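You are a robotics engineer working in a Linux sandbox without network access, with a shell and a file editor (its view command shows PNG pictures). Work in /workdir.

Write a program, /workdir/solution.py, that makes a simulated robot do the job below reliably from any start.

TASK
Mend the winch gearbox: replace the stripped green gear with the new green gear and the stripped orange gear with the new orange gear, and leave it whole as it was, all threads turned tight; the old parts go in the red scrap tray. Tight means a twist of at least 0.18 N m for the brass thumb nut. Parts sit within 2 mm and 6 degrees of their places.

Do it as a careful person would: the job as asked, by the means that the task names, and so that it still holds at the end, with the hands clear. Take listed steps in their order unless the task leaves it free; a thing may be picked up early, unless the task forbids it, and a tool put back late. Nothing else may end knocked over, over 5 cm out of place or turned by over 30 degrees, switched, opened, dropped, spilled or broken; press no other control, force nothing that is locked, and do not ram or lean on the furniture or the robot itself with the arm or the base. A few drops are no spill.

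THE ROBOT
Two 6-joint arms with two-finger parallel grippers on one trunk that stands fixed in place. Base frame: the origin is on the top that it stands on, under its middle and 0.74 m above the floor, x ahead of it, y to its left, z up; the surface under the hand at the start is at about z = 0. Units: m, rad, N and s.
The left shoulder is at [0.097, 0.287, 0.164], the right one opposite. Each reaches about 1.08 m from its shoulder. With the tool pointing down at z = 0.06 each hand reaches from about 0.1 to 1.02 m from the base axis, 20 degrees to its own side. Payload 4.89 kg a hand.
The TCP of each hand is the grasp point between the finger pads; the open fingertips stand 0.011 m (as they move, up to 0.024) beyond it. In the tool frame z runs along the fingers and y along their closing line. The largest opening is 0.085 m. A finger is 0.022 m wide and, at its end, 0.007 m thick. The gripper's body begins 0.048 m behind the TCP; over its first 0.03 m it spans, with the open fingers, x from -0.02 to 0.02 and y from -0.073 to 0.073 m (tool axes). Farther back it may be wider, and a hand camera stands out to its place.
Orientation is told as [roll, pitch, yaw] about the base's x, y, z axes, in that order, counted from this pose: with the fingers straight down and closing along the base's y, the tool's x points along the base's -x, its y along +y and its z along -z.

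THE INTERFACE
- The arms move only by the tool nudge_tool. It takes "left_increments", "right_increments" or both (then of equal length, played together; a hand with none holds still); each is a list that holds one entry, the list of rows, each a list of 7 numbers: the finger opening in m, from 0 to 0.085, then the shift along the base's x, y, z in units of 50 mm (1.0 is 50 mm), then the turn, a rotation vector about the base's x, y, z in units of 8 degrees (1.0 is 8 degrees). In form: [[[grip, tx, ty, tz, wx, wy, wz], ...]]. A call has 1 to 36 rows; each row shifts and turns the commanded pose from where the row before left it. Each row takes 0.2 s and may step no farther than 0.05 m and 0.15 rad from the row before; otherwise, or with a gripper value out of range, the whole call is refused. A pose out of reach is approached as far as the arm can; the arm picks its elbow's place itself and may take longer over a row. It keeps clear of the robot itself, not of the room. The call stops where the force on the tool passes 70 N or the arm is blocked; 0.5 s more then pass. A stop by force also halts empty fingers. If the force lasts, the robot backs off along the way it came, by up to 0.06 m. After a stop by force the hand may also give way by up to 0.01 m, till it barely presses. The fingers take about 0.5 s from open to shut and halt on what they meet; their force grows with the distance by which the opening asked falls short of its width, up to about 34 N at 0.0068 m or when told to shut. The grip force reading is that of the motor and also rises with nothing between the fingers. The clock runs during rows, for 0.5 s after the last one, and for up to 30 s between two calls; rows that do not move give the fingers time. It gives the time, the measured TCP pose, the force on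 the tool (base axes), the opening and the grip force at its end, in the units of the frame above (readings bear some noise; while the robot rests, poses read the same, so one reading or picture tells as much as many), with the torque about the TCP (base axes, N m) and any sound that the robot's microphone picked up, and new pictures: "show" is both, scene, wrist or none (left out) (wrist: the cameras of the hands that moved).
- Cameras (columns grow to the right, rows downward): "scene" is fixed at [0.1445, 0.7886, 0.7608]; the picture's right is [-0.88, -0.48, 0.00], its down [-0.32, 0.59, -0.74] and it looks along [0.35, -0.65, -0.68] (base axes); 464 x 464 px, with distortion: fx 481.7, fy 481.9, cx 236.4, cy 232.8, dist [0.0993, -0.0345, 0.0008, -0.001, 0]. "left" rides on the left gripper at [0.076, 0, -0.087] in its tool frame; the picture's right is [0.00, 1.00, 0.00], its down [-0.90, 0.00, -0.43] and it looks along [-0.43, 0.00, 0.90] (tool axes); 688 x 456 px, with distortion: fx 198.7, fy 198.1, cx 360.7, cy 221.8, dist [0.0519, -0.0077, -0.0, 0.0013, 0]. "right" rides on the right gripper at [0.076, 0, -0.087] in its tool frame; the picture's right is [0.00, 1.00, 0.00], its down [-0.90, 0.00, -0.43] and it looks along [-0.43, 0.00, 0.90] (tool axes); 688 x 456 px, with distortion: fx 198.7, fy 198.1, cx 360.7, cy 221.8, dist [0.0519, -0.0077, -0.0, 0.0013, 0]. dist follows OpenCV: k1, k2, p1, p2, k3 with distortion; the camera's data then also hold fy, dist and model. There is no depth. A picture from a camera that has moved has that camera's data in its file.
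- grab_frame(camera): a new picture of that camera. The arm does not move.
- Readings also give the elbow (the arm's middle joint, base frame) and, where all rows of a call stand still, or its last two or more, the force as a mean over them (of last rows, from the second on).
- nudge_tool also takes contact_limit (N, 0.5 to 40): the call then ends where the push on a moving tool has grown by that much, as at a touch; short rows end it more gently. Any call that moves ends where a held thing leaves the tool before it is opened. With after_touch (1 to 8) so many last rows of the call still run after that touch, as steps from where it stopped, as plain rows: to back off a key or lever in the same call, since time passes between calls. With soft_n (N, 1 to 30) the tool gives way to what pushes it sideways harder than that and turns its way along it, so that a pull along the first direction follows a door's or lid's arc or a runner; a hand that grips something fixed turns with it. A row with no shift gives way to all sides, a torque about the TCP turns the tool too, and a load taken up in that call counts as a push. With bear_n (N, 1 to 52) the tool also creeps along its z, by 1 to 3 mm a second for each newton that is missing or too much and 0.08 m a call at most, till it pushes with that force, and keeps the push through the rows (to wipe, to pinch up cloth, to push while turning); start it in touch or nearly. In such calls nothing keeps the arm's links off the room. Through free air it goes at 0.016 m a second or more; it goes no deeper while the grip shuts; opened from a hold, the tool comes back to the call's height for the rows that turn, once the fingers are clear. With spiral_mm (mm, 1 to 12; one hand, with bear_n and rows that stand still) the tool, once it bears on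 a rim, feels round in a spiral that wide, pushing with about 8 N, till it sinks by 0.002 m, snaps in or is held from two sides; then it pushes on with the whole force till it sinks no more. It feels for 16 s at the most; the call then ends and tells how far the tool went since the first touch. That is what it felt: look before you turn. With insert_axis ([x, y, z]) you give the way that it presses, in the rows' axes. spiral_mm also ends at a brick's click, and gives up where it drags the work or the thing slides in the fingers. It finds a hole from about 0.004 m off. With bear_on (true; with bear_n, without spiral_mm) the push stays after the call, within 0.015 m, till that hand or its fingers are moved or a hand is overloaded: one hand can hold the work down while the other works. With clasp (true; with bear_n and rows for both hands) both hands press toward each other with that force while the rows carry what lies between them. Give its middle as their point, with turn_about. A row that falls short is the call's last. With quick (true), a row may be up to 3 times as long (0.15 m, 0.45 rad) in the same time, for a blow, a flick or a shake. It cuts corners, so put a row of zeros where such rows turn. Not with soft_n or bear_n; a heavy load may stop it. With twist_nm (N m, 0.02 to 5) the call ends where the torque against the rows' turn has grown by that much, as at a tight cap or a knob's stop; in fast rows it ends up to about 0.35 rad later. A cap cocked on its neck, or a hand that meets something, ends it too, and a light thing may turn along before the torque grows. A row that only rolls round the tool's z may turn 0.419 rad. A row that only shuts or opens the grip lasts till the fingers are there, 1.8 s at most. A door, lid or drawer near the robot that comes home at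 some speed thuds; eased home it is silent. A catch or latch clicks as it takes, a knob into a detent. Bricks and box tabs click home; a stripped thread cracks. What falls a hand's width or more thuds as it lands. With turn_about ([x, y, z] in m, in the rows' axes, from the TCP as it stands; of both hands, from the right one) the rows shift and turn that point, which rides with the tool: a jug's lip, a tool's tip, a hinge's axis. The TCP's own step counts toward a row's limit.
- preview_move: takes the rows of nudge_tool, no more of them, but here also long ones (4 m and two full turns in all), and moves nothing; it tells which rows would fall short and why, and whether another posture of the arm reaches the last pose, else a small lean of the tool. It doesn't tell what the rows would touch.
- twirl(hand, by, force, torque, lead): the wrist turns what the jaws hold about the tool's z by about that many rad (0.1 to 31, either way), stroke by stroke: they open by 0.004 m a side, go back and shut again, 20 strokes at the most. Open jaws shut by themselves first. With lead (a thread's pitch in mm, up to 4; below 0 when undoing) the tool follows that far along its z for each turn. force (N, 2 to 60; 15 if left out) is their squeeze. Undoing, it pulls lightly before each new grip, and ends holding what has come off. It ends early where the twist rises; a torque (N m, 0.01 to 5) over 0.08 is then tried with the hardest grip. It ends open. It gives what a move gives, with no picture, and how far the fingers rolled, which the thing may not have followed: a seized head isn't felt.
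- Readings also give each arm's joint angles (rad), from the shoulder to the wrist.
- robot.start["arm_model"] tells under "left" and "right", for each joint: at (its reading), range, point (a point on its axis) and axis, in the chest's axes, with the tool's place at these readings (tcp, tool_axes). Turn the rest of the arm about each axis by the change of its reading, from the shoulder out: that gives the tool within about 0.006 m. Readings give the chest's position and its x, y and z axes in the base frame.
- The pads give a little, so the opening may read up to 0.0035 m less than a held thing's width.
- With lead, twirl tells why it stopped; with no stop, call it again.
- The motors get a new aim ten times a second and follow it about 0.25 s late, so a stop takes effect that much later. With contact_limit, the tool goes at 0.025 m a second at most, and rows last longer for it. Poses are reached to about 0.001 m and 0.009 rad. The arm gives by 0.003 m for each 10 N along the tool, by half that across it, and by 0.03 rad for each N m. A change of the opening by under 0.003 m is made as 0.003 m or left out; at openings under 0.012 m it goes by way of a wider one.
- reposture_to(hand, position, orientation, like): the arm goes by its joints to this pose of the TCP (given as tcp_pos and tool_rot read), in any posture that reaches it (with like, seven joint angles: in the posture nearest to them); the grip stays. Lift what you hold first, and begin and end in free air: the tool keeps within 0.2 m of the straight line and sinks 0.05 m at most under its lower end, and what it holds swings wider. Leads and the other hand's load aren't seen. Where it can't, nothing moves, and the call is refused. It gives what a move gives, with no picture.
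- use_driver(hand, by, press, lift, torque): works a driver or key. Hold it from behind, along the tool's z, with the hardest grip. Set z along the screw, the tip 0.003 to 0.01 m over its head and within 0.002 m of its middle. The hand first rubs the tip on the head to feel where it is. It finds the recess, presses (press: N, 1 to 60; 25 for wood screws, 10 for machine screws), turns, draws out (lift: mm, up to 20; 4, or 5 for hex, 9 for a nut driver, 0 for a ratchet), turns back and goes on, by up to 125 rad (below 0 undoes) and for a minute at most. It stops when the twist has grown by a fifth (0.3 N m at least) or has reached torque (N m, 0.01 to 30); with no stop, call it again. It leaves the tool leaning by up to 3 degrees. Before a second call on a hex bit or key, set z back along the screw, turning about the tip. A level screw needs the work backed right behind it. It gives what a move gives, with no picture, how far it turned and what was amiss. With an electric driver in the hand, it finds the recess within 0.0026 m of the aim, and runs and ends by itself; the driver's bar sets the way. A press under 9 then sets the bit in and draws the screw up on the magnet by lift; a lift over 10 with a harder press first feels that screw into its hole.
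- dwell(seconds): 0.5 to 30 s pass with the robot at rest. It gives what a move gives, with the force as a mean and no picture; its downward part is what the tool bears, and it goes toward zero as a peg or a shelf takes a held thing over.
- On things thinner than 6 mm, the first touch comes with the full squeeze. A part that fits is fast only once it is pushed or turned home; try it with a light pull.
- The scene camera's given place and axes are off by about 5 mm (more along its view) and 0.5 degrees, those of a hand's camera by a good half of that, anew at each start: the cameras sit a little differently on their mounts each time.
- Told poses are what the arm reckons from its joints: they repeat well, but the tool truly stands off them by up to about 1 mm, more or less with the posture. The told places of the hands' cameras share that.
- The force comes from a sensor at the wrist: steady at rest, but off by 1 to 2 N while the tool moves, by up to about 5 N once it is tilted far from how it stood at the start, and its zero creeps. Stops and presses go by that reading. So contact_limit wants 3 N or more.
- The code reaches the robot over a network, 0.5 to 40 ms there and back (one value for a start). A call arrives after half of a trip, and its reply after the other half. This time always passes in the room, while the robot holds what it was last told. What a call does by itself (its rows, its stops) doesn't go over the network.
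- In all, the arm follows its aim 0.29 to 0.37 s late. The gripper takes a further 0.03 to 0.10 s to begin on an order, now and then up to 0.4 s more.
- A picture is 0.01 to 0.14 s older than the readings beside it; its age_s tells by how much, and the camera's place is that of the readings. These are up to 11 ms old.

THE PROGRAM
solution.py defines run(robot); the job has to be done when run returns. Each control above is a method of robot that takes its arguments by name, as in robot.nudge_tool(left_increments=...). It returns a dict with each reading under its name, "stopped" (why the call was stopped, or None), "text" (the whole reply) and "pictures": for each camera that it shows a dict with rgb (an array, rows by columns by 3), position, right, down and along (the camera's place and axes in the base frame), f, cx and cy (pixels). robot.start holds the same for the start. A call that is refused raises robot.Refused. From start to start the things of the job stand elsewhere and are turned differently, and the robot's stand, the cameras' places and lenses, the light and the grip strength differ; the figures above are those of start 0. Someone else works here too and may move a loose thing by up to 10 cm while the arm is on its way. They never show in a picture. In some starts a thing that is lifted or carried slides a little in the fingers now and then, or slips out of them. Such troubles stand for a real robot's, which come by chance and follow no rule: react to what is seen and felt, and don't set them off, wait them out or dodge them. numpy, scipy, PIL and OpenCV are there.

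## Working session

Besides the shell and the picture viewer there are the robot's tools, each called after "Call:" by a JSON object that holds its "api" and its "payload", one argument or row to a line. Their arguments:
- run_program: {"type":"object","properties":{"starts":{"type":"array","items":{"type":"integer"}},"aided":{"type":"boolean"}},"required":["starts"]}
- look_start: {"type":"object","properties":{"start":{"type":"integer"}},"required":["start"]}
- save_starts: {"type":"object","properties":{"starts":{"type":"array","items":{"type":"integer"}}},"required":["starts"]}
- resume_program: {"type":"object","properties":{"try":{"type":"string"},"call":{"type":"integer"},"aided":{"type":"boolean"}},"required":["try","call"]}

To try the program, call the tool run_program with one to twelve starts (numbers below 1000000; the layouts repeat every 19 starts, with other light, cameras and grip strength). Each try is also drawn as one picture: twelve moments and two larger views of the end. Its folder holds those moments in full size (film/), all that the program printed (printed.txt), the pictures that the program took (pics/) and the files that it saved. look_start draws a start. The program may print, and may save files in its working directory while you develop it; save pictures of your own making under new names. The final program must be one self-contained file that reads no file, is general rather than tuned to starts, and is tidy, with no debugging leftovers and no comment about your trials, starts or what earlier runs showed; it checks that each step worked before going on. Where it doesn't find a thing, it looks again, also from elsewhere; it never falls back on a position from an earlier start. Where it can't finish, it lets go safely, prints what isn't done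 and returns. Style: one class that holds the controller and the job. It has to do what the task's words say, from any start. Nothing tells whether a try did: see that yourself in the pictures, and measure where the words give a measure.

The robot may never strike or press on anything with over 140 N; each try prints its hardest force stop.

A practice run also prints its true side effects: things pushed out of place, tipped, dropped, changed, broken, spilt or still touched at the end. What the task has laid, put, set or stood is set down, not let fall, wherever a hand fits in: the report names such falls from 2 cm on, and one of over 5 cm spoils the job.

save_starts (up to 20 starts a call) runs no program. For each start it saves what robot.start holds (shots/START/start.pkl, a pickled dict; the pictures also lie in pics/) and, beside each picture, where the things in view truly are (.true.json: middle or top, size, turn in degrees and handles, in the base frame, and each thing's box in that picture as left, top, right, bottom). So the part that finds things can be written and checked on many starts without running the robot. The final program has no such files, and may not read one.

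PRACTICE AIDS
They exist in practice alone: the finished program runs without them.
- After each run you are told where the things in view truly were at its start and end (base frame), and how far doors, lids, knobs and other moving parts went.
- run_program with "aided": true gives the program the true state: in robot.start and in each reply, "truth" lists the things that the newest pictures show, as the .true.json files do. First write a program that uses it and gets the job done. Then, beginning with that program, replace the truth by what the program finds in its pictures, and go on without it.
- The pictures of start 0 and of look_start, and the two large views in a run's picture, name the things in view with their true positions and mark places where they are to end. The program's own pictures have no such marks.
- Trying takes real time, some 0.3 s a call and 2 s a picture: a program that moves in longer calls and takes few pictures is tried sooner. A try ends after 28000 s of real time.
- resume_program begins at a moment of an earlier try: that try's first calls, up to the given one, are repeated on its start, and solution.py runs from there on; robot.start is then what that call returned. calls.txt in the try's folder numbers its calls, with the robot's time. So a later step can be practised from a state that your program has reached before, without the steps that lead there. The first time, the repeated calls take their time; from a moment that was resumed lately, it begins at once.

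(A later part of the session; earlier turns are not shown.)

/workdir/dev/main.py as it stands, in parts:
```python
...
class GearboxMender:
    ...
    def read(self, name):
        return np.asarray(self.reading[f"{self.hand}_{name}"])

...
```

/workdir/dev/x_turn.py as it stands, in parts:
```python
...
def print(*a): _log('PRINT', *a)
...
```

Call:
{"api": "run_program", "payload": {
  "starts": [124,125,126],
  "aided": true
}}

```text
start 124: the program crashed; ended at 0 s after 0 calls; force stops 0; side effects: none; picture: runs/019_start124/film.png
truly, at the start (base frame, m): bearing bar middle [0.28, -0.115, 0.076], turned -90.0 degrees; green gear middle [0.135, -0.065, 0.017], turned 67.0 degrees; orange gear middle [0.377, -0.145, 0.013], turned 45.0 degrees; blue gear middle [0.28, -0.164, 0.057], turned -90.0 degrees; brass thumb nut middle [0.28, -0.026, 0.078], turned -90.0 degrees; brass thumb nut middle [0.28, -0.205, 0.078], turned -90.0 degrees; stripped green gear middle [0.282, -0.092, 0.048], turned -90.0 degrees; stripped orange gear middle [0.282, -0.128, 0.053], turned -90.0 degrees; red scrap tray inside top [0.26, -0.4, 0.004], turned -90.0 degrees; gearbox leaflet middle [0.561, -0.133, 0.133], turned -91.0 degrees; red scrap tray middle [0.26, -0.4, 0.015], turned -90.0 degrees; maze wall middle [0.432, -0.791, 0.018], turned -90.0 degrees; maze wall middle [0.386, -0.791, 0.018], turned -90.0 degrees
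truly, at the end (base frame, m): bearing bar middle [0.28, -0.115, 0.076], turned -90.0 degrees; green gear middle [0.135, -0.065, 0.017], turned 67.0 degrees; orange gear middle [0.377, -0.145, 0.013], turned 45.0 degrees; blue gear middle [0.28, -0.164, 0.057], turned -90.0 degrees; brass thumb nut middle [0.28, -0.026, 0.078], turned -90.0 degrees; brass thumb nut middle [0.28, -0.205, 0.078], turned -90.0 degrees; stripped green gear middle [0.282, -0.092, 0.048], turned -90.0 degrees; stripped orange gear middle [0.282, -0.128, 0.053], turned -90.0 degrees; red scrap tray inside top [0.26, -0.4, 0.004], turned -90.0 degrees; gearbox leaflet middle [0.561, -0.133, 0.133], turned -91.0 degrees; red scrap tray middle [0.26, -0.4, 0.015], turned -90.0 degrees; maze wall middle [0.432, -0.791, 0.018], turned -90.0 degrees; maze wall middle [0.386, -0.791, 0.018], turned -90.0 degrees
Traceback (most recent call last):
  File "solution.py", line 1200, in run
    try: m.run()
         ~~~~~^^
  File "solution.py", line 1181, in run
    s.survey()
    ~~~~~~~~^^
  File "solution.py", line 1148, in g
    _log('>', name, *[getattr(x, 'name', getattr(x, '__name__', None)) or (_p(x) if np.shape(x) == (6,) else x if isinstance(x, (str, float)) else '') for x in a], '(call %d)' % s.robot.n)
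    ~~~~^^^^^^^^^^^^^^^^^^^^^^^^^^^^^^^^^^^^^^^^^^^^^^^^^^^^^^^^^^^^^^^^^^^^^^^^^^^^^^^^^^^^^^^^^^^^^^^^^^^^^^^^^^^^^^^^^^^^^^^^^^^^^^^^^^^^^^^^^^^^^^^^^^^^^^^^^^^^^^^^^^^^^^^^^^^^^^^^^^^^
  File "solution.py", line 1098, in _log
    def _log(*a): print(*a, file=_LOG, flush=True)
                  ~~~~~^^^^^^^^^^^^^^^^^^^^^^^^^^^
TypeError: print() got an unexpected keyword argument 'file'

During handling of the above exception, another exception occurred:

Traceback (most recent call last):
  File "solution.py", line 1201, in run
    except Exception: _log(_tb.format_exc()); print(_tb.format_exc()[-1500:])
                      ~~~~^^^^^^^^^^^^^^^^^^
  File "solution.py", line 1098, in _log
    def _log(*a): print(*a, file=_LOG, flush=True)
                  ~~~~~^^^^^^^^^^^^^^^^^^^^^^^^^^^
TypeError: print() got an unexpected keyword argument 'file'

start 125: the program crashed; ended at 0 s after 0 calls; force stops 0; side effects: none; picture: runs/019_start125/film.png
truly, at the start (base frame, m): bearing bar middle [0.33, -0.016, 0.076], turned -90.0 degrees; orange gear middle [0.383, 0.286, 0.013], turned 3.0 degrees; blue gear middle [0.33, -0.065, 0.057], turned -90.0 degrees; brass thumb nut middle [0.33, 0.074, 0.078], turned -90.0 degrees; brass thumb nut middle [0.33, -0.105, 0.078], turned -90.0 degrees; stripped green gear middle [0.332, 0.008, 0.048], turned -90.0 degrees; stripped orange gear middle [0.332, -0.028, 0.053], turned -90.0 degrees; red scrap tray inside top [0.31, -0.3, 0.004], turned -90.0 degrees; gearbox leaflet middle [0.575, 0.085, 0.133], turned -85.0 degrees; red scrap tray middle [0.31, -0.3, 0.015], turned -90.0 degrees
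truly, at the end (base frame, m): bearing bar middle [0.33, -0.016, 0.076], turned -90.0 degrees; orange gear middle [0.383, 0.286, 0.013], turned 3.0 degrees; blue gear middle [0.33, -0.065, 0.057], turned -90.0 degrees; brass thumb nut middle [0.33, 0.074, 0.078], turned -90.0 degrees; brass thumb nut middle [0.33, -0.105, 0.078], turned -90.0 degrees; stripped green gear middle [0.332, 0.008, 0.048], turned -90.0 degrees; stripped orange gear middle [0.332, -0.028, 0.053], turned -90.0 degrees; red scrap tray inside top [0.31, -0.3, 0.004], turned -90.0 degrees; gearbox leaflet middle [0.575, 0.085, 0.133], turned -85.0 degrees; red scrap tray middle [0.31, -0.3, 0.015], turned -90.0 degrees
Traceback (most recent call last):
  File "solution.py", line 1200, in run
    try: m.run()
         ~~~~~^^
  File "solution.py", line 1181, in run
    s.survey()
    ~~~~~~~~^^
  File "solution.py", line 1148, in g
    _log('>', name, *[getattr(x, 'name', getattr(x, '__name__', None)) or (_p(x) if np.shape(x) == (6,) else x if isinstance(x, (str, float)) else '') for x in a], '(call %d)' % s.robot.n)
    ~~~~^^^^^^^^^^^^^^^^^^^^^^^^^^^^^^^^^^^^^^^^^^^^^^^^^^^^^^^^^^^^^^^^^^^^^^^^^^^^^^^^^^^^^^^^^^^^^^^^^^^^^^^^^^^^^^^^^^^^^^^^^^^^^^^^^^^^^^^^^^^^^^^^^^^^^^^^^^^^^^^^^^^^^^^^^^^^^^^^^^^^
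  File "solution.py", line 1098, in _log
    def _log(*a): print(*a, file=_LOG, flush=True)
                  ~~~~~^^^^^^^^^^^^^^^^^^^^^^^^^^^
TypeError: print() got an unexpected keyword argument 'file'

During handling of the above exception, another exception occurred:

Traceback (most recent call last):
  File "solution.py", line 1201, in run
    except Exception: _log(_tb.format_exc()); print(_tb.format_exc()[-1500:])
                      ~~~~^^^^^^^^^^^^^^^^^^
  File "solution.py", line 1098, in _log
    def _log(*a): print(*a, file=_LOG, flush=True)
                  ~~~~~^^^^^^^^^^^^^^^^^^^^^^^^^^^
TypeError: print() got an unexpected keyword argument 'file'

start 126: the program crashed; ended at 0 s after 0 calls; force stops 0; side effects: none; picture: runs/019_start126/film.png
truly, at the start (base frame, m): bearing bar middle [0.33, -0.066, 0.076], turned -90.0 degrees; green gear middle [0.395, 0.108, 0.017], turned -56.0 degrees; orange gear middle [0.197, 0.096, 0.013], turned 167.0 degrees; blue gear middle [0.33, -0.115, 0.057], turned -90.0 degrees; brass thumb nut middle [0.33, 0.024, 0.078], turned -90.0 degrees; brass thumb nut middle [0.33, -0.155, 0.078], turned -90.0 degrees; stripped green gear middle [0.332, -0.042, 0.048], turned -90.0 degrees; stripped orange gear middle [0.332, -0.078, 0.053], turned -90.0 degrees; red scrap tray inside top [0.31, -0.35, 0.004], turned -90.0 degrees; gearbox leaflet middle [0.579, 0.043, 0.133], turned -91.0 degrees
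truly, at the end (base frame, m): bearing bar middle [0.33, -0.066, 0.076], turned -90.0 degrees; green gear middle [0.395, 0.108, 0.017], turned -56.0 degrees; orange gear middle [0.197, 0.096, 0.013], turned 167.0 degrees; blue gear middle [0.33, -0.115, 0.057], turned -90.0 degrees; brass thumb nut middle [0.33, 0.024, 0.078], turned -90.0 degrees; brass thumb nut middle [0.33, -0.155, 0.078], turned -90.0 degrees; stripped green gear middle [0.332, -0.042, 0.048], turned -90.0 degrees; stripped orange gear middle [0.332, -0.078, 0.053], turned -90.0 degrees; red scrap tray inside top [0.31, -0.35, 0.004], turned -90.0 degrees; gearbox leaflet middle [0.579, 0.043, 0.133], turned -91.0 degrees
Traceback (most recent call last):
  File "solution.py", line 1200, in run
    try: m.run()
         ~~~~~^^
  File "solution.py", line 1181, in run
    s.survey()
    ~~~~~~~~^^
  File "solution.py", line 1148, in g
    _log('>', name, *[getattr(x, 'name', getattr(x, '__name__', None)) or (_p(x) if np.shape(x) == (6,) else x if isinstance(x, (str, float)) else '') for x in a], '(call %d)' % s.robot.n)
    ~~~~^^^^^^^^^^^^^^^^^^^^^^^^^^^^^^^^^^^^^^^^^^^^^^^^^^^^^^^^^^^^^^^^^^^^^^^^^^^^^^^^^^^^^^^^^^^^^^^^^^^^^^^^^^^^^^^^^^^^^^^^^^^^^^^^^^^^^^^^^^^^^^^^^^^^^^^^^^^^^^^^^^^^^^^^^^^^^^^^^^^^
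  File "solution.py", line 1098, in _log
    def _log(*a): print(*a, file=_LOG, flush=True)
                  ~~~~~^^^^^^^^^^^^^^^^^^^^^^^^^^^
TypeError: print() got an unexpected keyword argument 'file'

During handling of the above exception, another exception occurred:

Traceback (most recent call last):
  File "solution.py", line 1201, in run
    except Exception: _log(_tb.format_exc()); print(_tb.format_exc()[-1500:])
                      ~~~~^^^^^^^^^^^^^^^^^^
  File "solution.py", line 1098, in _log
    def _log(*a): print(*a, file=_LOG, flush=True)
                  ~~~~~^^^^^^^^^^^^^^^^^^^^^^^^^^^
TypeError: print() got an unexpected keyword argument 'file'
```

```bash
cd /workdir && sed -i 's/^def _log(\*a): print(\*a, file=_LOG, flush=True)/def _log(*a): _LOG.write(" ".join(map(str, a)) + "\\n"); _LOG.flush()/' dev/rec.py && cat dev/main.py dev/rec.py dev/x_turn.py > solution.py && cd /tmp && python3 -c "
import runpy; d=runpy.run_path('/workdir/solution.py'); d['print']('x',1); print(open('log.txt').read())"; wc -l /workdir/dev/main.py
```

```text
PRINT x 1

1091 /workdir/dev/main.py
```

Call:
{"api": "run_program", "payload": {
  "starts": [124,125,126],
  "aided": true
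}}

```text
start 124: the program ran to its end; ended at 1850 s after 1070 calls; force stops 0; side effects: none; picture: runs/020_start124/film.png
truly, at the start (base frame, m): bearing bar middle [0.28, -0.115, 0.076], turned -90.0 degrees; green gear middle [0.135, -0.065, 0.017], turned 67.0 degrees; orange gear middle [0.377, -0.145, 0.013], turned 45.0 degrees; blue gear middle [0.28, -0.164, 0.057], turned -90.0 degrees; brass thumb nut middle [0.28, -0.026, 0.078], turned -90.0 degrees; brass thumb nut middle [0.28, -0.205, 0.078], turned -90.0 degrees; stripped green gear middle [0.282, -0.092, 0.048], turned -90.0 degrees; stripped orange gear middle [0.282, -0.128, 0.053], turned -90.0 degrees; red scrap tray inside top [0.26, -0.4, 0.004], turned -90.0 degrees; gearbox leaflet middle [0.561, -0.133, 0.133], turned -91.0 degrees; red scrap tray middle [0.26, -0.4, 0.015], turned -90.0 degrees; maze wall middle [0.432, -0.791, 0.018], turned -90.0 degrees; maze wall middle [0.386, -0.791, 0.018], turned -90.0 degrees
truly, at the end (base frame, m): bearing bar middle [0.199, -0.089, 0.01], turned 89.0 degrees; green gear middle [0.271, 0.061, 0.017], turned 151.0 degrees; orange gear middle [0.193, 0.01, 0.018], turned -111.0 degrees; blue gear middle [0.421, -0.061, 0.008], turned 147.0 degrees; brass thumb nut middle [0.129, -0.13, 0.008], turned 27.0 degrees; brass thumb nut middle [0.239, -0.152, 0.018], turned 114.0 degrees; stripped green gear middle [0.283, -0.4, 0.021], turned -90.0 degrees; red scrap tray inside top [0.26, -0.4, 0.004], turned -90.0 degrees

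start 125: the program ran to its end; ended at 1637 s after 986 calls; force stops 0; side effects: none; picture: runs/020_start125/film.png
truly, at the start (base frame, m): bearing bar middle [0.33, -0.016, 0.076], turned -90.0 degrees; orange gear middle [0.383, 0.286, 0.013], turned 3.0 degrees; blue gear middle [0.33, -0.065, 0.057], turned -90.0 degrees; brass thumb nut middle [0.33, 0.074, 0.078], turned -90.0 degrees; brass thumb nut middle [0.33, -0.105, 0.078], turned -90.0 degrees; stripped green gear middle [0.332, 0.008, 0.048], turned -90.0 degrees; stripped orange gear middle [0.332, -0.028, 0.053], turned -90.0 degrees; red scrap tray inside top [0.31, -0.3, 0.004], turned -90.0 degrees; gearbox leaflet middle [0.575, 0.085, 0.133], turned -85.0 degrees; red scrap tray middle [0.31, -0.3, 0.015], turned -90.0 degrees
truly, at the end (base frame, m): bearing bar middle [0.221, 0.118, 0.01], turned -90.0 degrees; green gear middle [0.115, 0.046, 0.017], turned 164.0 degrees; orange gear middle [0.43, -0.17, 0.013], turned -177.0 degrees; blue gear middle [0.44, -0.051, 0.008], turned -122.0 degrees; brass thumb nut middle [0.182, -0.031, 0.008], turned -150.0 degrees; stripped orange gear middle [0.29, -0.257, 0.017], turned -90.0 degrees; red scrap tray middle [0.31, -0.301, 0.015], turned -90.0 degrees; gearbox leaflet middle [0.575, 0.085, 0.133], turned -84.0 degrees

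start 126: the program ran to its end; ended at 1318 s after 835 calls; force stops 0; side effects: gb gear2 on the floor; picture: runs/020_start126/film.png
truly, at the start (base frame, m): bearing bar middle [0.33, -0.066, 0.076], turned -90.0 degrees; green gear middle [0.395, 0.108, 0.017], turned -56.0 degrees; orange gear middle [0.197, 0.096, 0.013], turned 167.0 degrees; blue gear middle [0.33, -0.115, 0.057], turned -90.0 degrees; brass thumb nut middle [0.33, 0.024, 0.078], turned -90.0 degrees; brass thumb nut middle [0.33, -0.155, 0.078], turned -90.0 degrees; stripped green gear middle [0.332, -0.042, 0.048], turned -90.0 degrees; stripped orange gear middle [0.332, -0.078, 0.053], turned -90.0 degrees; red scrap tray inside top [0.31, -0.35, 0.004], turned -90.0 degrees; gearbox leaflet middle [0.579, 0.043, 0.133], turned -91.0 degrees
truly, at the end (base frame, m): bearing bar middle [0.43, -0.07, 0.01], turned -90.0 degrees; orange gear middle [0.21, -0.02, 0.013], turned 45.0 degrees; blue gear middle [-0.471, 0.052, -0.714], turned 152.0 degrees; brass thumb nut middle [0.295, 0.042, 0.018], turned -104.0 degrees; brass thumb nut middle [0.302, -0.037, 0.018], turned -69.0 degrees; stripped green gear middle [0.335, -0.349, 0.021], turned -90.0 degrees; stripped orange gear middle [0.291, -0.306, 0.017], turned -90.0 degrees; red scrap tray inside top [0.31, -0.35, 0.004], turned -90.0 degrees; red scrap tray middle [0.31, -0.35, 0.015], turned -90.0 degrees; gearbox leaflet middle [0.579, 0.043, 0.133], turned -91.0 degrees
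```

```bash
cd /workdir && grep 'RESULT\|PRINT' runs/020_*/log.txt | cut -c15-220 | uniq -c
```

```text
      1 124/log.txt:RESULT FAIL the first nut view 8 call 94 [ 11. -12.] t0 z[0.071, 0.086] [-90.   0.] t0 z[0.071, 0.086] neither hand can get at the first nut
      1 124/log.txt:PRINT Trying again: the fingers did not get hold of the second nut.
      1 124/log.txt:PRINT Trying again: the second nut is no longer where it stood.
      1 124/log.txt:RESULT ok the second nut view 22 call 216 +266 [ 11. -12.] t0 z[0.071, 0.086] [-50.  46.] t0 z[0.01, 0.025] => [ 11. -12.] t0 z[0.071, 0.086] [184. 109.] t0 z[0.0, 0.015]
      1 124/log.txt:RESULT FAIL the second nut view 65 call 498 [ 11. -12.] t0 z[0.071, 0.086] [-37.  41.] t180 z[0.01, 0.025] neither hand can get at the second nut
      1 124/log.txt:RESULT FAIL the bearing bar view 92 call 609 [26. 80.] t21 z[0.0, 0.03] neither hand can get at the bearing bar
      1 124/log.txt:PRINT Trying again: the blue gear slipped out of the fingers.
      1 124/log.txt:RESULT ok the blue gear view 100 call 654 +190 [-122.  -93.] t180 z[0.0, 0.016] => [175. -71.] t0 z[0.0, 0.016]
      1 124/log.txt:RESULT ok the blue gear view 133 call 860 +32 [ -62. -155.] t0 z[0.0, 0.016] => [  54. -141.] t0 z[0.0, 0.016]
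      1 124/log.txt:RESULT ok the new green gear view 146 call 938 +37 [63. 96.] t16 z[-0.003, 0.05] => [184.  59.] t0 z[0.0, 0.034]
      1 124/log.txt:RESULT ok the new green gear view 156 call 991 +36 [-126.   92.] t0 z[0.0, 0.034] => [176.   9.] t0 z[0.0, 0.034]
      1 124/log.txt:RESULT FAIL the new orange gear view 166 call 1043 [125.  87.] t127 z[-0.018, 0.054] neither hand can get at the new orange gear
      1 125/log.txt:RESULT ok the first nut view 8 call 94 +37 [ 41. -64.] t0 z[0.0, 0.015] [-89.   0.] t0 z[0.071, 0.086] => [ -55. -109.] t0 z[0.0, 0.015] [-89.   0.] t0 z[0.071, 0.086]
      1 125/log.txt:PRINT Trying again: the fingers did not get hold of the first nut.
      1 125/log.txt:PRINT Trying again: the hand did not get to where it was sent.
      1 125/log.txt:RESULT ok the first nut view 18 call 147 +164 [-60.  85.] t180 z[0.0, 0.015] [-89.   0.] t0 z[0.071, 0.086] => [-14. 140.] t0 z[0.0, 0.015] [-89.   0.] t0 z[0.071, 0.086]
      1 125/log.txt:PRINT Trying again: the fingers met something on their way down to the second nut.
      1 125/log.txt:RESULT ok the second nut view 47 call 384 +129 [-14. 140.] t0 z[0.0, 0.015] [   8. -143.] t180 z[0.0, 0.015] => [-14. 140.] t0 z[0.0, 0.015] [-155. -120.] t0 z[0.0, 0.015]
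      1 125/log.txt:RESULT FAIL the second nut view 66 call 529 [-14. 140.] t0 z[0.0, 0.015] [-603. -406.] t90 z[-0.005, 0.03] neither hand can get at the second nut
      1 125/log.txt:RESULT ok the bearing bar view 88 call 613 +33 [ 64. 153.] t0 z[0.0, 0.02] => [134. 109.] t0 z[0.0, 0.02]
      1 125/log.txt:RESULT ok the blue gear view 97 call 661 +97 [  62. -101.] t180 z[0.0, 0.016] => [206. -70.] t0 z[0.0, 0.016]
      1 125/log.txt:RESULT ok the blue gear view 113 call 774 +36 [ 31. -65.] t12 z[-0.002, 0.028] => [ -35. -110.] t0 z[0.0, 0.016]
      1 125/log.txt:RESULT FAIL the new green gear view 125 call 840 ? neither hand can get at the new green gear
      1 125/log.txt:RESULT ok the new orange gear view 127 call 863 +41 [-12. 114.] t21 z[-0.003, 0.046] => [-85. 120.] t0 z[0.0, 0.025]
      1 125/log.txt:RESULT ok the new orange gear view 138 call 920 +66 [-151.   38.] t138 z[-0.013, 0.04] => [-154. -100.] t0 z[0.0, 0.025]
      1 126/log.txt:RESULT FAIL the first nut view 8 call 94 [108.  35.] t180 z[0.01, 0.025] [-89.  -0.] t0 z[0.071, 0.086] the pictures of the gearbox do not agree
      1 126/log.txt:RESULT ok the second nut view 22 call 215 +157 [108.  35.] t180 z[0.01, 0.025] [-19. -88.] t180 z[0.0, 0.015] => [108.  35.] t180 z[0.01, 0.025] [-144.  -90.] t0 z[0.0, 0.015]
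      1 126/log.txt:RESULT FAIL the second nut view 40 call 388 [108.  35.] t180 z[0.01, 0.025] [29. 28.] t0 z[0.01, 0.025] neither hand can get at the second nut
      1 126/log.txt:PRINT Trying again: the bearing bar is no longer where it stood.
      1 126/log.txt:RESULT ok the bearing bar view 47 call 432 +54 [ 49. -80.] t2 z[0.0, 0.028] => [  -4. -100.] t0 z[0.0, 0.02]
      1 126/log.txt:RESULT FAIL the blue gear view 62 call 501 [117. 801.] t90 z[-0.749, -0.679] neither hand can get at the blue gear
      1 126/log.txt:RESULT ok the new green gear view 82 call 598 +36 [136. 130.] t13 z[0.0, 0.045] => [ 85. 130.] t0 z[0.0, 0.034]
      1 126/log.txt:RESULT ok the new green gear view 92 call 650 +32 [-13. -80.] t10 z[0.0, 0.043] => [-163.  -91.] t0 z[0.0, 0.034]
      1 126/log.txt:RESULT ok the new orange gear view 102 call 702 +41 [-57.  56.] t0 z[0.01, 0.035] => [-54. 119.] t0 z[0.0, 0.025]
      1 126/log.txt:RESULT ok the new orange gear view 113 call 759 +76 [-272. -120.] t138 z[-0.02, 0.047] => [ 46. 120.] t0 z[0.0, 0.025]
```

```bash
cd /workdir && f() { grep -v 'VIEW\|^      scan\|^      fit n' runs/$1/log.txt | grep -B$3 -A${4:-0} -m1 "$2" | cut -c1-${5:-150}; echo; }; f 020_start125 '<! close_on' 14; f 020_start125 '<!.*did not get to' 5 0 420; f 020_start125 '<!.*met something' 9;  f 020_start124 '<! close_on' 10; f 020_start124 '<!.*blue gear slipped' 14; grep -h 'preview NO' runs/020*/log.txt | sed 's/.*preview NO//; s/[0-9.]\+/N/g' | cut -c1-130 | sort | uniq -c | sort -rn | head
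```

```text
  #193 t=343.6 l n36  [270.5 -102.3 143.0 | -0.1 0.1 168.8] F [-1.5, -0.5, 0.1] Mz 0.0 op 0.0851 0.0  
  #194 t=345.5 l n6  [286.0 -105.6 149.4 | -0.2 0.1 135.0] F [-0.6, 0.3, 0.2] Mz 0.0 op 0.0851 0.0  
  #195 t=346.4 l n1  [285.9 -105.6 149.3 | -0.2 0.1 135.1] F [-0.7, 0.0, 0.4] Mz 0.0 op 0.0851 0.0  
      fit_body 0.99 [215.9 -13.0 14.7 | 2.3 180.0 58.6] tilt 180 cpu 0.5
< examine True [215.9 -13.0 14.7 | 2.3 180.0 58.6]
> take_by_rim the first nut (call 196)
  #198 t=355.0 l n36  [240.2 -46.3 107.4 | 8.6 4.5 2.6] F [-0.1, 0.4, 0.8] Mz 0.01 op 0.0448 0.0  
  #199 t=359.4 l n19  [217.4 -15.5 85.8 | -0.2 -14.3 119.3] F [-0.3, -0.1, -0.1] Mz 0.01 op 0.0448 0.0  
  #200 t=360.3 l n1  [217.4 -15.7 46.2 | -0.2 -14.4 119.2] F [-0.3, 0.6, 0.9] Mz 0.03 op 0.0448 0.0  
  #201 t=362.4 l n7 contac=5 [217.4 -16.0 26.5 | -0.2 -14.3 119.2] F [-0.5, -0.1, 0.3] Mz 0.02 op 0.0448 0.1  
> close_on the first nut [218.1 -16.9 27.2 | 12.6 7.0 119.3] (call 201)
  #202 t=364.1 l n1  [217.4 -16.1 26.5 | -0.2 -14.3 119.2] F [-0.8, -0.1, 0.4] Mz 0.01 op 0.0 29.6  
  #203 t=365.4 l n1  [217.4 -16.1 26.4 | -0.2 -14.2 119.2] F [-0.9, -0.1, 0.1] Mz 0.0 op 0.0428 0.1  
  #204 t=366.2 l n1  [217.2 -15.9 56.6 | -0.1 -14.3 119.2] F [-0.9, 1.0, 0.4] Mz 0.0 op 0.0428 0.0  
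<! close_on InterruptedError('the fingers did not get hold of the first nut')

      T brass thumb nut [0.19, -0.028, 0.008] -153.0 0 [0.0, 0.015]
      T brass thumb nut [0.33, -0.105, 0.078] -90.0 0 [0.071, 0.086]
  #270 t=498.3 l n16  [42.7 121.8 300.5 | 0.1 0.1 -45.4] F [-0.2, -0.4, -0.2] Mz 0.0 op 0.0851 0.1  
  #271 t=499.2 l n1  [42.8 121.7 300.3 | 0.1 0.1 -45.4] F [0.0, -0.3, -0.5] Mz 0.0 op 0.0851 0.0  
  #274 t=501.3 l n16  [42.3 5.3 300.7 | 0.3 -0.1 -9.7] F [-0.7, 0.9, 0.1] Mz 0.01 op 0.0851 0.0  {'left hand out of reach, approached as far as the arm can': "row 7 (row 7: the arm would meet the robot's body; short by 0.011 m and 0.052 rad)"}
<! examine InterruptedError('the hand did not get to where it was sent')

  #398 t=733.6 l n1  [421.3 -57.3 99.9 | 0.2 0.2 45.2] F [-0.5, 0.1, 0.6] Mz 0.0 op 0.0851 0.0  
      fit_body 0.83 [472.7 -8.3 14.9 | -1.5 -180.0 179.0] tilt 180 cpu 0.5
< examine True [472.7 -8.3 14.9 | -1.5 -180.0 179.0]
> take_by_rim the second nut (call 399)
  #401 t=742.1 l n36  [453.0 -14.9 90.0 | 29.3 36.9 -137.5] F [0.3, 0.7, -0.5] Mz -0.07 op 0.0448 0.0  
  #402 t=744.2 l n7  [458.6 -8.0 84.0 | -0.3 54.0 179.0] F [-0.5, 0.8, -0.4] Mz -0.08 op 0.0448 0.0  
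  #403 t=745.1 l n1  [459.7 -8.0 47.5 | 0.8 52.2 -179.9] F [5.8, 1.4, 10.9] Mz -0.1 op 0.0448 0.0  
  #404 t=746.2 l n8 contac=5 [459.0 -8.4 45.3 | 1.1 50.5 -179.8] F [0.2, 0.6, -0.5] Mz -0.05 op 0.0448 0.1 STOP stopped in row 3 (left hand): the forc
  #405 t=747.1 l n1  [458.8 -8.5 75.7 | 1.1 51.3 -179.7] F [-0.3, 1.1, -0.9] Mz -0.13 op 0.0448 0.1  
<! take_by_rim InterruptedError('the fingers met something on their way down to the second nut')

  #274 t=503.3 l n11  [159.6 53.7 70.3 | 0.0 0.2 -164.9] F [0.4, 0.5, -0.3] Mz 0.02 op 0.0451 0.0  
  #275 t=504.1 l n1  [159.7 53.7 70.3 | -0.1 0.1 -165.0] F [0.6, 0.6, -0.2] Mz 0.02 op 0.0451 0.1  
> measure  the second nut (call 276)
< measure True [159.3 54.6 0.0 | 0.0 0.0 -47.0]
  #277 t=505.0 l n1  [159.1 55.0 46.3 | -0.1 0.1 -165.0] F [0.2, 0.5, 0.1] Mz 0.01 op 0.0451 0.1  
  #278 t=507.0 l n7 contac=5 [158.7 54.0 27.3 | -0.1 0.1 -165.0] F [-0.1, 0.2, 0.0] Mz 0.01 op 0.0451 0.1  
> close_on the second nut [159.3 54.6 26.5 | 0.0 0.0 -165.0] (call 278)
  #279 t=508.0 l n1  [158.7 54.0 27.3 | -0.1 0.1 -165.0] F [0.0, 0.3, 0.0] Mz 0.02 op 0.0 32.2  
  #280 t=509.3 l n1  [158.7 54.0 27.2 | -0.1 0.1 -165.0] F [0.0, 0.3, 0.1] Mz 0.01 op 0.0432 0.0  
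  #281 t=510.1 l n1  [158.6 54.4 56.6 | 0.0 0.2 -165.0] F [0.2, 0.5, -0.8] Mz -0.01 op 0.0432 0.1  
<! close_on InterruptedError('the fingers did not get hold of the second nut')

  #680 preview NO left hand would fall short: row 10, 11, 12, 13, 14, 15, 16, 17, 18, 19 (row 10: joint 3 at its end (1 is at the shoulder); short by 
  #681 preview NO left hand would fall short: row 22 (row 22: joint 3 at its end (1 is at the shoulder); short by 0.005 m and 0.087 rad; no clear post
  #682 preview NO left hand would fall short: row 25 (row 25: joint 3 at its end (1 is at the shoulder); short by 0.016 m and 0.07 rad; another postur
  #684 t=1251.5 l n36  [398.7 -265.4 120.1 | 23.6 6.1 -8.4] F [0.7, -0.2, 0.7] Mz 0.07 op 0.0708 0.0  
  #685 t=1255.8 l n18  [374.7 -243.1 84.1 | 0.0 -36.2 94.7] F [0.8, 0.3, 1.6] Mz 0.11 op 0.0708 0.0  
  #686 t=1256.6 l n1  [374.1 -244.2 44.0 | 0.1 -36.0 94.7] F [1.0, 0.5, 1.1] Mz 0.12 op 0.0708 0.0  
  #687 t=1258.6 l n7 contac=5 [374.7 -244.4 25.1 | 0.1 -35.8 94.7] F [0.8, 0.4, 1.6] Mz 0.12 op 0.0708 0.1  
> close_on the blue gear [374.5 -245.3 24.7 | 35.9 3.1 94.9] (call 687)
  #688 t=1260.3 l n1  [374.8 -244.4 25.0 | 0.1 -35.8 94.7] F [0.8, 0.3, 1.6] Mz 0.11 op 0.0516 39.5  
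  #689 t=1261.3 l n2  [374.5 -243.9 44.7 | 0.1 -35.8 94.7] F [0.5, 0.6, 0.6] Mz 0.08 op 0.0516 38.9  
> turn_up the blue gear (call 689)
  #690 preview NO left hand would fall short: row 6, 7, 8, 9, 10, 11, 12, 13, 14, 15, 16, 17 (row 6: joint 3 at its end (1 is at the shoulder); short 
> set_down the blue gear [380.0 9.3 26.2 | -90.0 -0.1 -90.0] (call 691)
  #692 t=1268.6 l n35  [380.0 -25.5 102.2 | 22.3 48.3 -60.7] F [1.1, 0.7, 1.6] Mz 0.17 op 0.0 32.1 STOP stopped in row 31 (left hand): the held thing 
<! set_down InterruptedError('the blue gear slipped out of the fingers')

     20  left hand would fall short: row N (row N: joint N at its end (N is at the shoulder); short by N m and N rad; no clear posture rea
     18  left hand would fall short: row N, N, N (row N: joint N at its end (N is at the shoulder); short by N m and N rad; no clear postu
     12  left hand would fall short: row N, N (row N: joint N at its end (N is at the shoulder); short by N m and N rad; no clear posture 
     10  left hand would fall short: row N, N, N, N (row N: joint N at its end (N is at the shoulder); short by N m and N rad; no clear po
      8  left hand would fall short: row N (row N: joint N at its end (N is at the shoulder); short by N m and N rad; another posture of t
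      7  left hand would fall short: row N, N, N, N, N, N, N (row N: joint N at its end (N is at the shoulder); short by N m and N rad; no
      7  left hand would fall short: row N, N, N, N, N, N (row N: joint N at its end (N is at the shoulder); short by N m and N rad; no cl
      4  left hand would fall short: row N, N, N, N, N, N, N, N (row N: joint N at its end (N is at the shoulder); short by N m and N rad;
      3  left hand would fall short: row N, N (row N: joint N at its end (N is at the shoulder); short by N m and N rad; another posture o
      1  left hand would fall short: row N, N, N, N, N, N, N, N, N, N, N, N, N, N, N, N, N, N, N (row N: joint N at its end (N is at the s
```

```bash
cd /workdir && awk '/call 147\)/,/call 215\)/' runs/020_start125/log.txt | grep '^>\|^<\| T brass\|fit_body\|contac\|op 0.02' | grep -v '0.33, -0.105' | cut -c1-150 | head -40; echo; awk '/#262 /,/#290 /' runs/020_start124/log.txt | grep '^<\| T brass' | cut -c1-150; echo; grep -A3 -B16 -m1 '> fetch the new orange' runs/020_start124/log.txt | grep -v VIEW | cut -c1-170 | tail -12; grep -B28 -m1 '> fetch the bearing' runs/020_start124/log.txt | grep '^[<>]\|fit\|scan' | cut -c1-150
```

```text
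> transfer the first nut lay_aside (call 147)
> locate the first nut (call 147)
> measure_on_pin the first nut (call 148)
< measure_on_pin False None
> search the first nut (call 151)
> examine the first nut [245.9 -76.7 0.0 | 0.0 0.0 0.0] (call 154)
      fit_body 0.92 [245.3 -76.5 15.0 | 68.9 166.0 15.0] tilt 180 cpu 0.6
< examine True [245.3 -76.5 15.0 | 68.9 166.0 15.0]
> take_by_rim the first nut (call 171)
  #175 t=309.1 l n7 contac=5 [245.8 -76.8 25.3 | 0.1 0.0 172.3] F [-0.8, 0.3, 0.6] Mz 0.02 op 0.0448 0.2  
> close_on the first nut [245.3 -76.6 25.2 | 0.0 0.0 -187.5] (call 175)
  #176 t=310.6 l n1  [245.8 -76.8 25.2 | 0.1 0.0 172.3] F [-1.0, 0.0, 0.7] Mz 0.02 op 0.0256 37.0  
  #177 t=311.4 l n1  [245.5 -76.2 44.6 | 0.1 0.0 172.3] F [-0.5, 0.4, -0.7] Mz 0.01 op 0.0256 37.0  
> turn_up the first nut (call 177)
> set_down the first nut [210.0 -31.7 19.6 | -125.7 0.2 -60.1] (call 178)
  #179 t=317.2 l n25  [210.8 -40.0 55.7 | -0.2 54.0 -90.0] F [-0.3, 2.6, -1.1] Mz 0.0 op 0.0256 37.5  
  #180 t=320.3 l n14 contac=4 [211.1 -40.1 25.6 | -0.2 53.9 -90.0] F [0.2, 2.7, -0.9] Mz 0.04 op 0.0256 36.5 STOP stopped in row 13 (left hand): the f
> let_go (call 180)
> examine the first nut [211.1 -31.9 19.6 | -0.0 -0.0 142.7] (call 183)
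      T brass thumb nut [0.215, -0.013, 0.008] 33.0 180 [0.0, 0.015]
      fit_body 0.99 [215.9 -13.0 14.7 | 2.3 180.0 58.6] tilt 180 cpu 0.5
< examine True [215.9 -13.0 14.7 | 2.3 180.0 58.6]
> take_by_rim the first nut (call 196)
  #201 t=362.4 l n7 contac=5 [217.4 -16.0 26.5 | -0.2 -14.3 119.2] F [-0.5, -0.1, 0.3] Mz 0.02 op 0.0448 0.1  
> close_on the first nut [218.1 -16.9 27.2 | 12.6 7.0 119.3] (call 201)
<! close_on InterruptedError('the fingers did not get hold of the first nut')
<! take_by_rim InterruptedError('the fingers did not get hold of the first nut')
> locate the first nut (call 204)
> measure_on_pin the first nut (call 205)
      T brass thumb nut [0.163, -0.063, 0.008] 24.0 180 [0.0, 0.015]
< measure_on_pin False None
> search the first nut (call 208)
> examine the first nut [165.0 -63.7 0.0 | 0.0 0.0 0.0] (call 211)
      fit_body 1.00 [163.9 -63.4 14.7 | 110.6 142.0 104.2] tilt 180 cpu 0.5
< examine True [163.9 -63.4 14.7 | 110.6 142.0 104.2]
> take_by_rim the first nut (call 224)
  #229 t=417.6 l n7 contac=5 [174.9 -72.7 24.6 | -0.4 54.0 -38.3] F [-0.3, 0.8, 0.6] Mz 0.07 op 0.0448 0.1  
> close_on the first nut [175.2 -72.2 24.3 | 33.2 42.6 -37.9] (call 229)
  #230 t=419.5 l n1  [174.9 -72.7 24.7 | -0.4 54.0 -38.3] F [-0.6, 0.4, 0.3] Mz 0.03 op 0.0252 37.1  
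  #231 t=420.6 l n2  [175.0 -72.6 45.1 | -0.4 54.0 -38.3] F [-1.1, 1.3, -1.7] Mz 0.03 op 0.0252 36.8  

      T brass thumb nut [0.159, 0.054, 0.008] -124.0 0 [0.0, 0.015]
      T brass thumb nut [0.292, -0.104, 0.078] 137.0 0 [0.071, 0.086]
< examine True [159.5 54.2 0.0 | 0.0 0.0 -47.0]
< measure True [159.3 54.6 0.0 | 0.0 0.0 -47.0]
<! close_on InterruptedError('the fingers did not get hold of the second nut')
<! pick_up InterruptedError('the fingers did not get hold of the second nut')
      T brass thumb nut [0.191, 0.119, 0.008] -126.0 0 [0.0, 0.015]
< measure False [159.3 54.6 0.0 | 0.0 0.0 -47.0]
<! pick_up InterruptedError('the second nut is no longer where it stood')
< measure_on_pin False None

      fit n252 0.17 [189.7 14.9 0.0 | 0.0 0.0 -172.2]
      fit n252 0.19 [189.9 14.9 0.0 | 0.0 0.0 -172.6]
      fit n252 0.17 [188.4 15.4 0.0 | 0.0 0.0 -170.3]
      fit n252 0.18 [188.0 15.2 0.0 | 0.0 0.0 -169.6]
      fit n252 0.14 [190.5 15.8 0.0 | 0.0 0.0 -169.0]
      fit n252 0.16 [189.4 14.9 0.0 | 0.0 0.0 -158.3]
< examine True [187.7 18.8 24.5 | 111.1 65.2 -174.4]
> take_by_rim the new orange gear (call 1063)
> fetch the new orange gear (call 1063)
> change_to right (call 1063)
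  #1064 t=1825.8 l n35  [420.4 421.4 419.3 | -0.2 0.1 0.0] F [-0.2, -0.4, -0.7] Mz 0.01 op 0.0852 0.1  
  #1065 t=1831.4 l n24  [-215.5 652.1 599.1 | -0.1 0.0 140.0] F [0.8, 0.1, -0.3] Mz 0.03 op 0.0852 0.2  
      scan n80 -0.02 [280.0 -114.9 65.0 | 0.0 0.0 90.0] cpu 0.0
      fit n160 0.16 [280.0 -114.9 62.3 | 0.0 0.0 90.0]
      fit n160 0.17 [280.3 -114.7 61.3 | 0.0 0.0 89.1]
< measure_on_pin False None
> search the bearing bar (call 613)
      scan n80 0.42 [295.7 -263.2 0.0 | 0.0 0.0 288.0] cpu 0.5
      scan n80 0.93 [201.4 -92.9 0.0 | 0.0 0.0 272.0] cpu 0.5
> examine the bearing bar [201.4 -92.9 0.0 | 0.0 0.0 272.0] (call 619)
      fit n160 0.29 [204.8 -87.5 0.0 | 0.0 0.0 270.2]
      fit n160 0.67 [204.2 -88.9 4.6 | 0.0 -22.6 270.1]
< examine True [204.2 -88.9 4.6 | 0.0 -22.6 270.1]
> pick_up the bearing bar (call 632)
> fetch the bearing bar (call 632)
```

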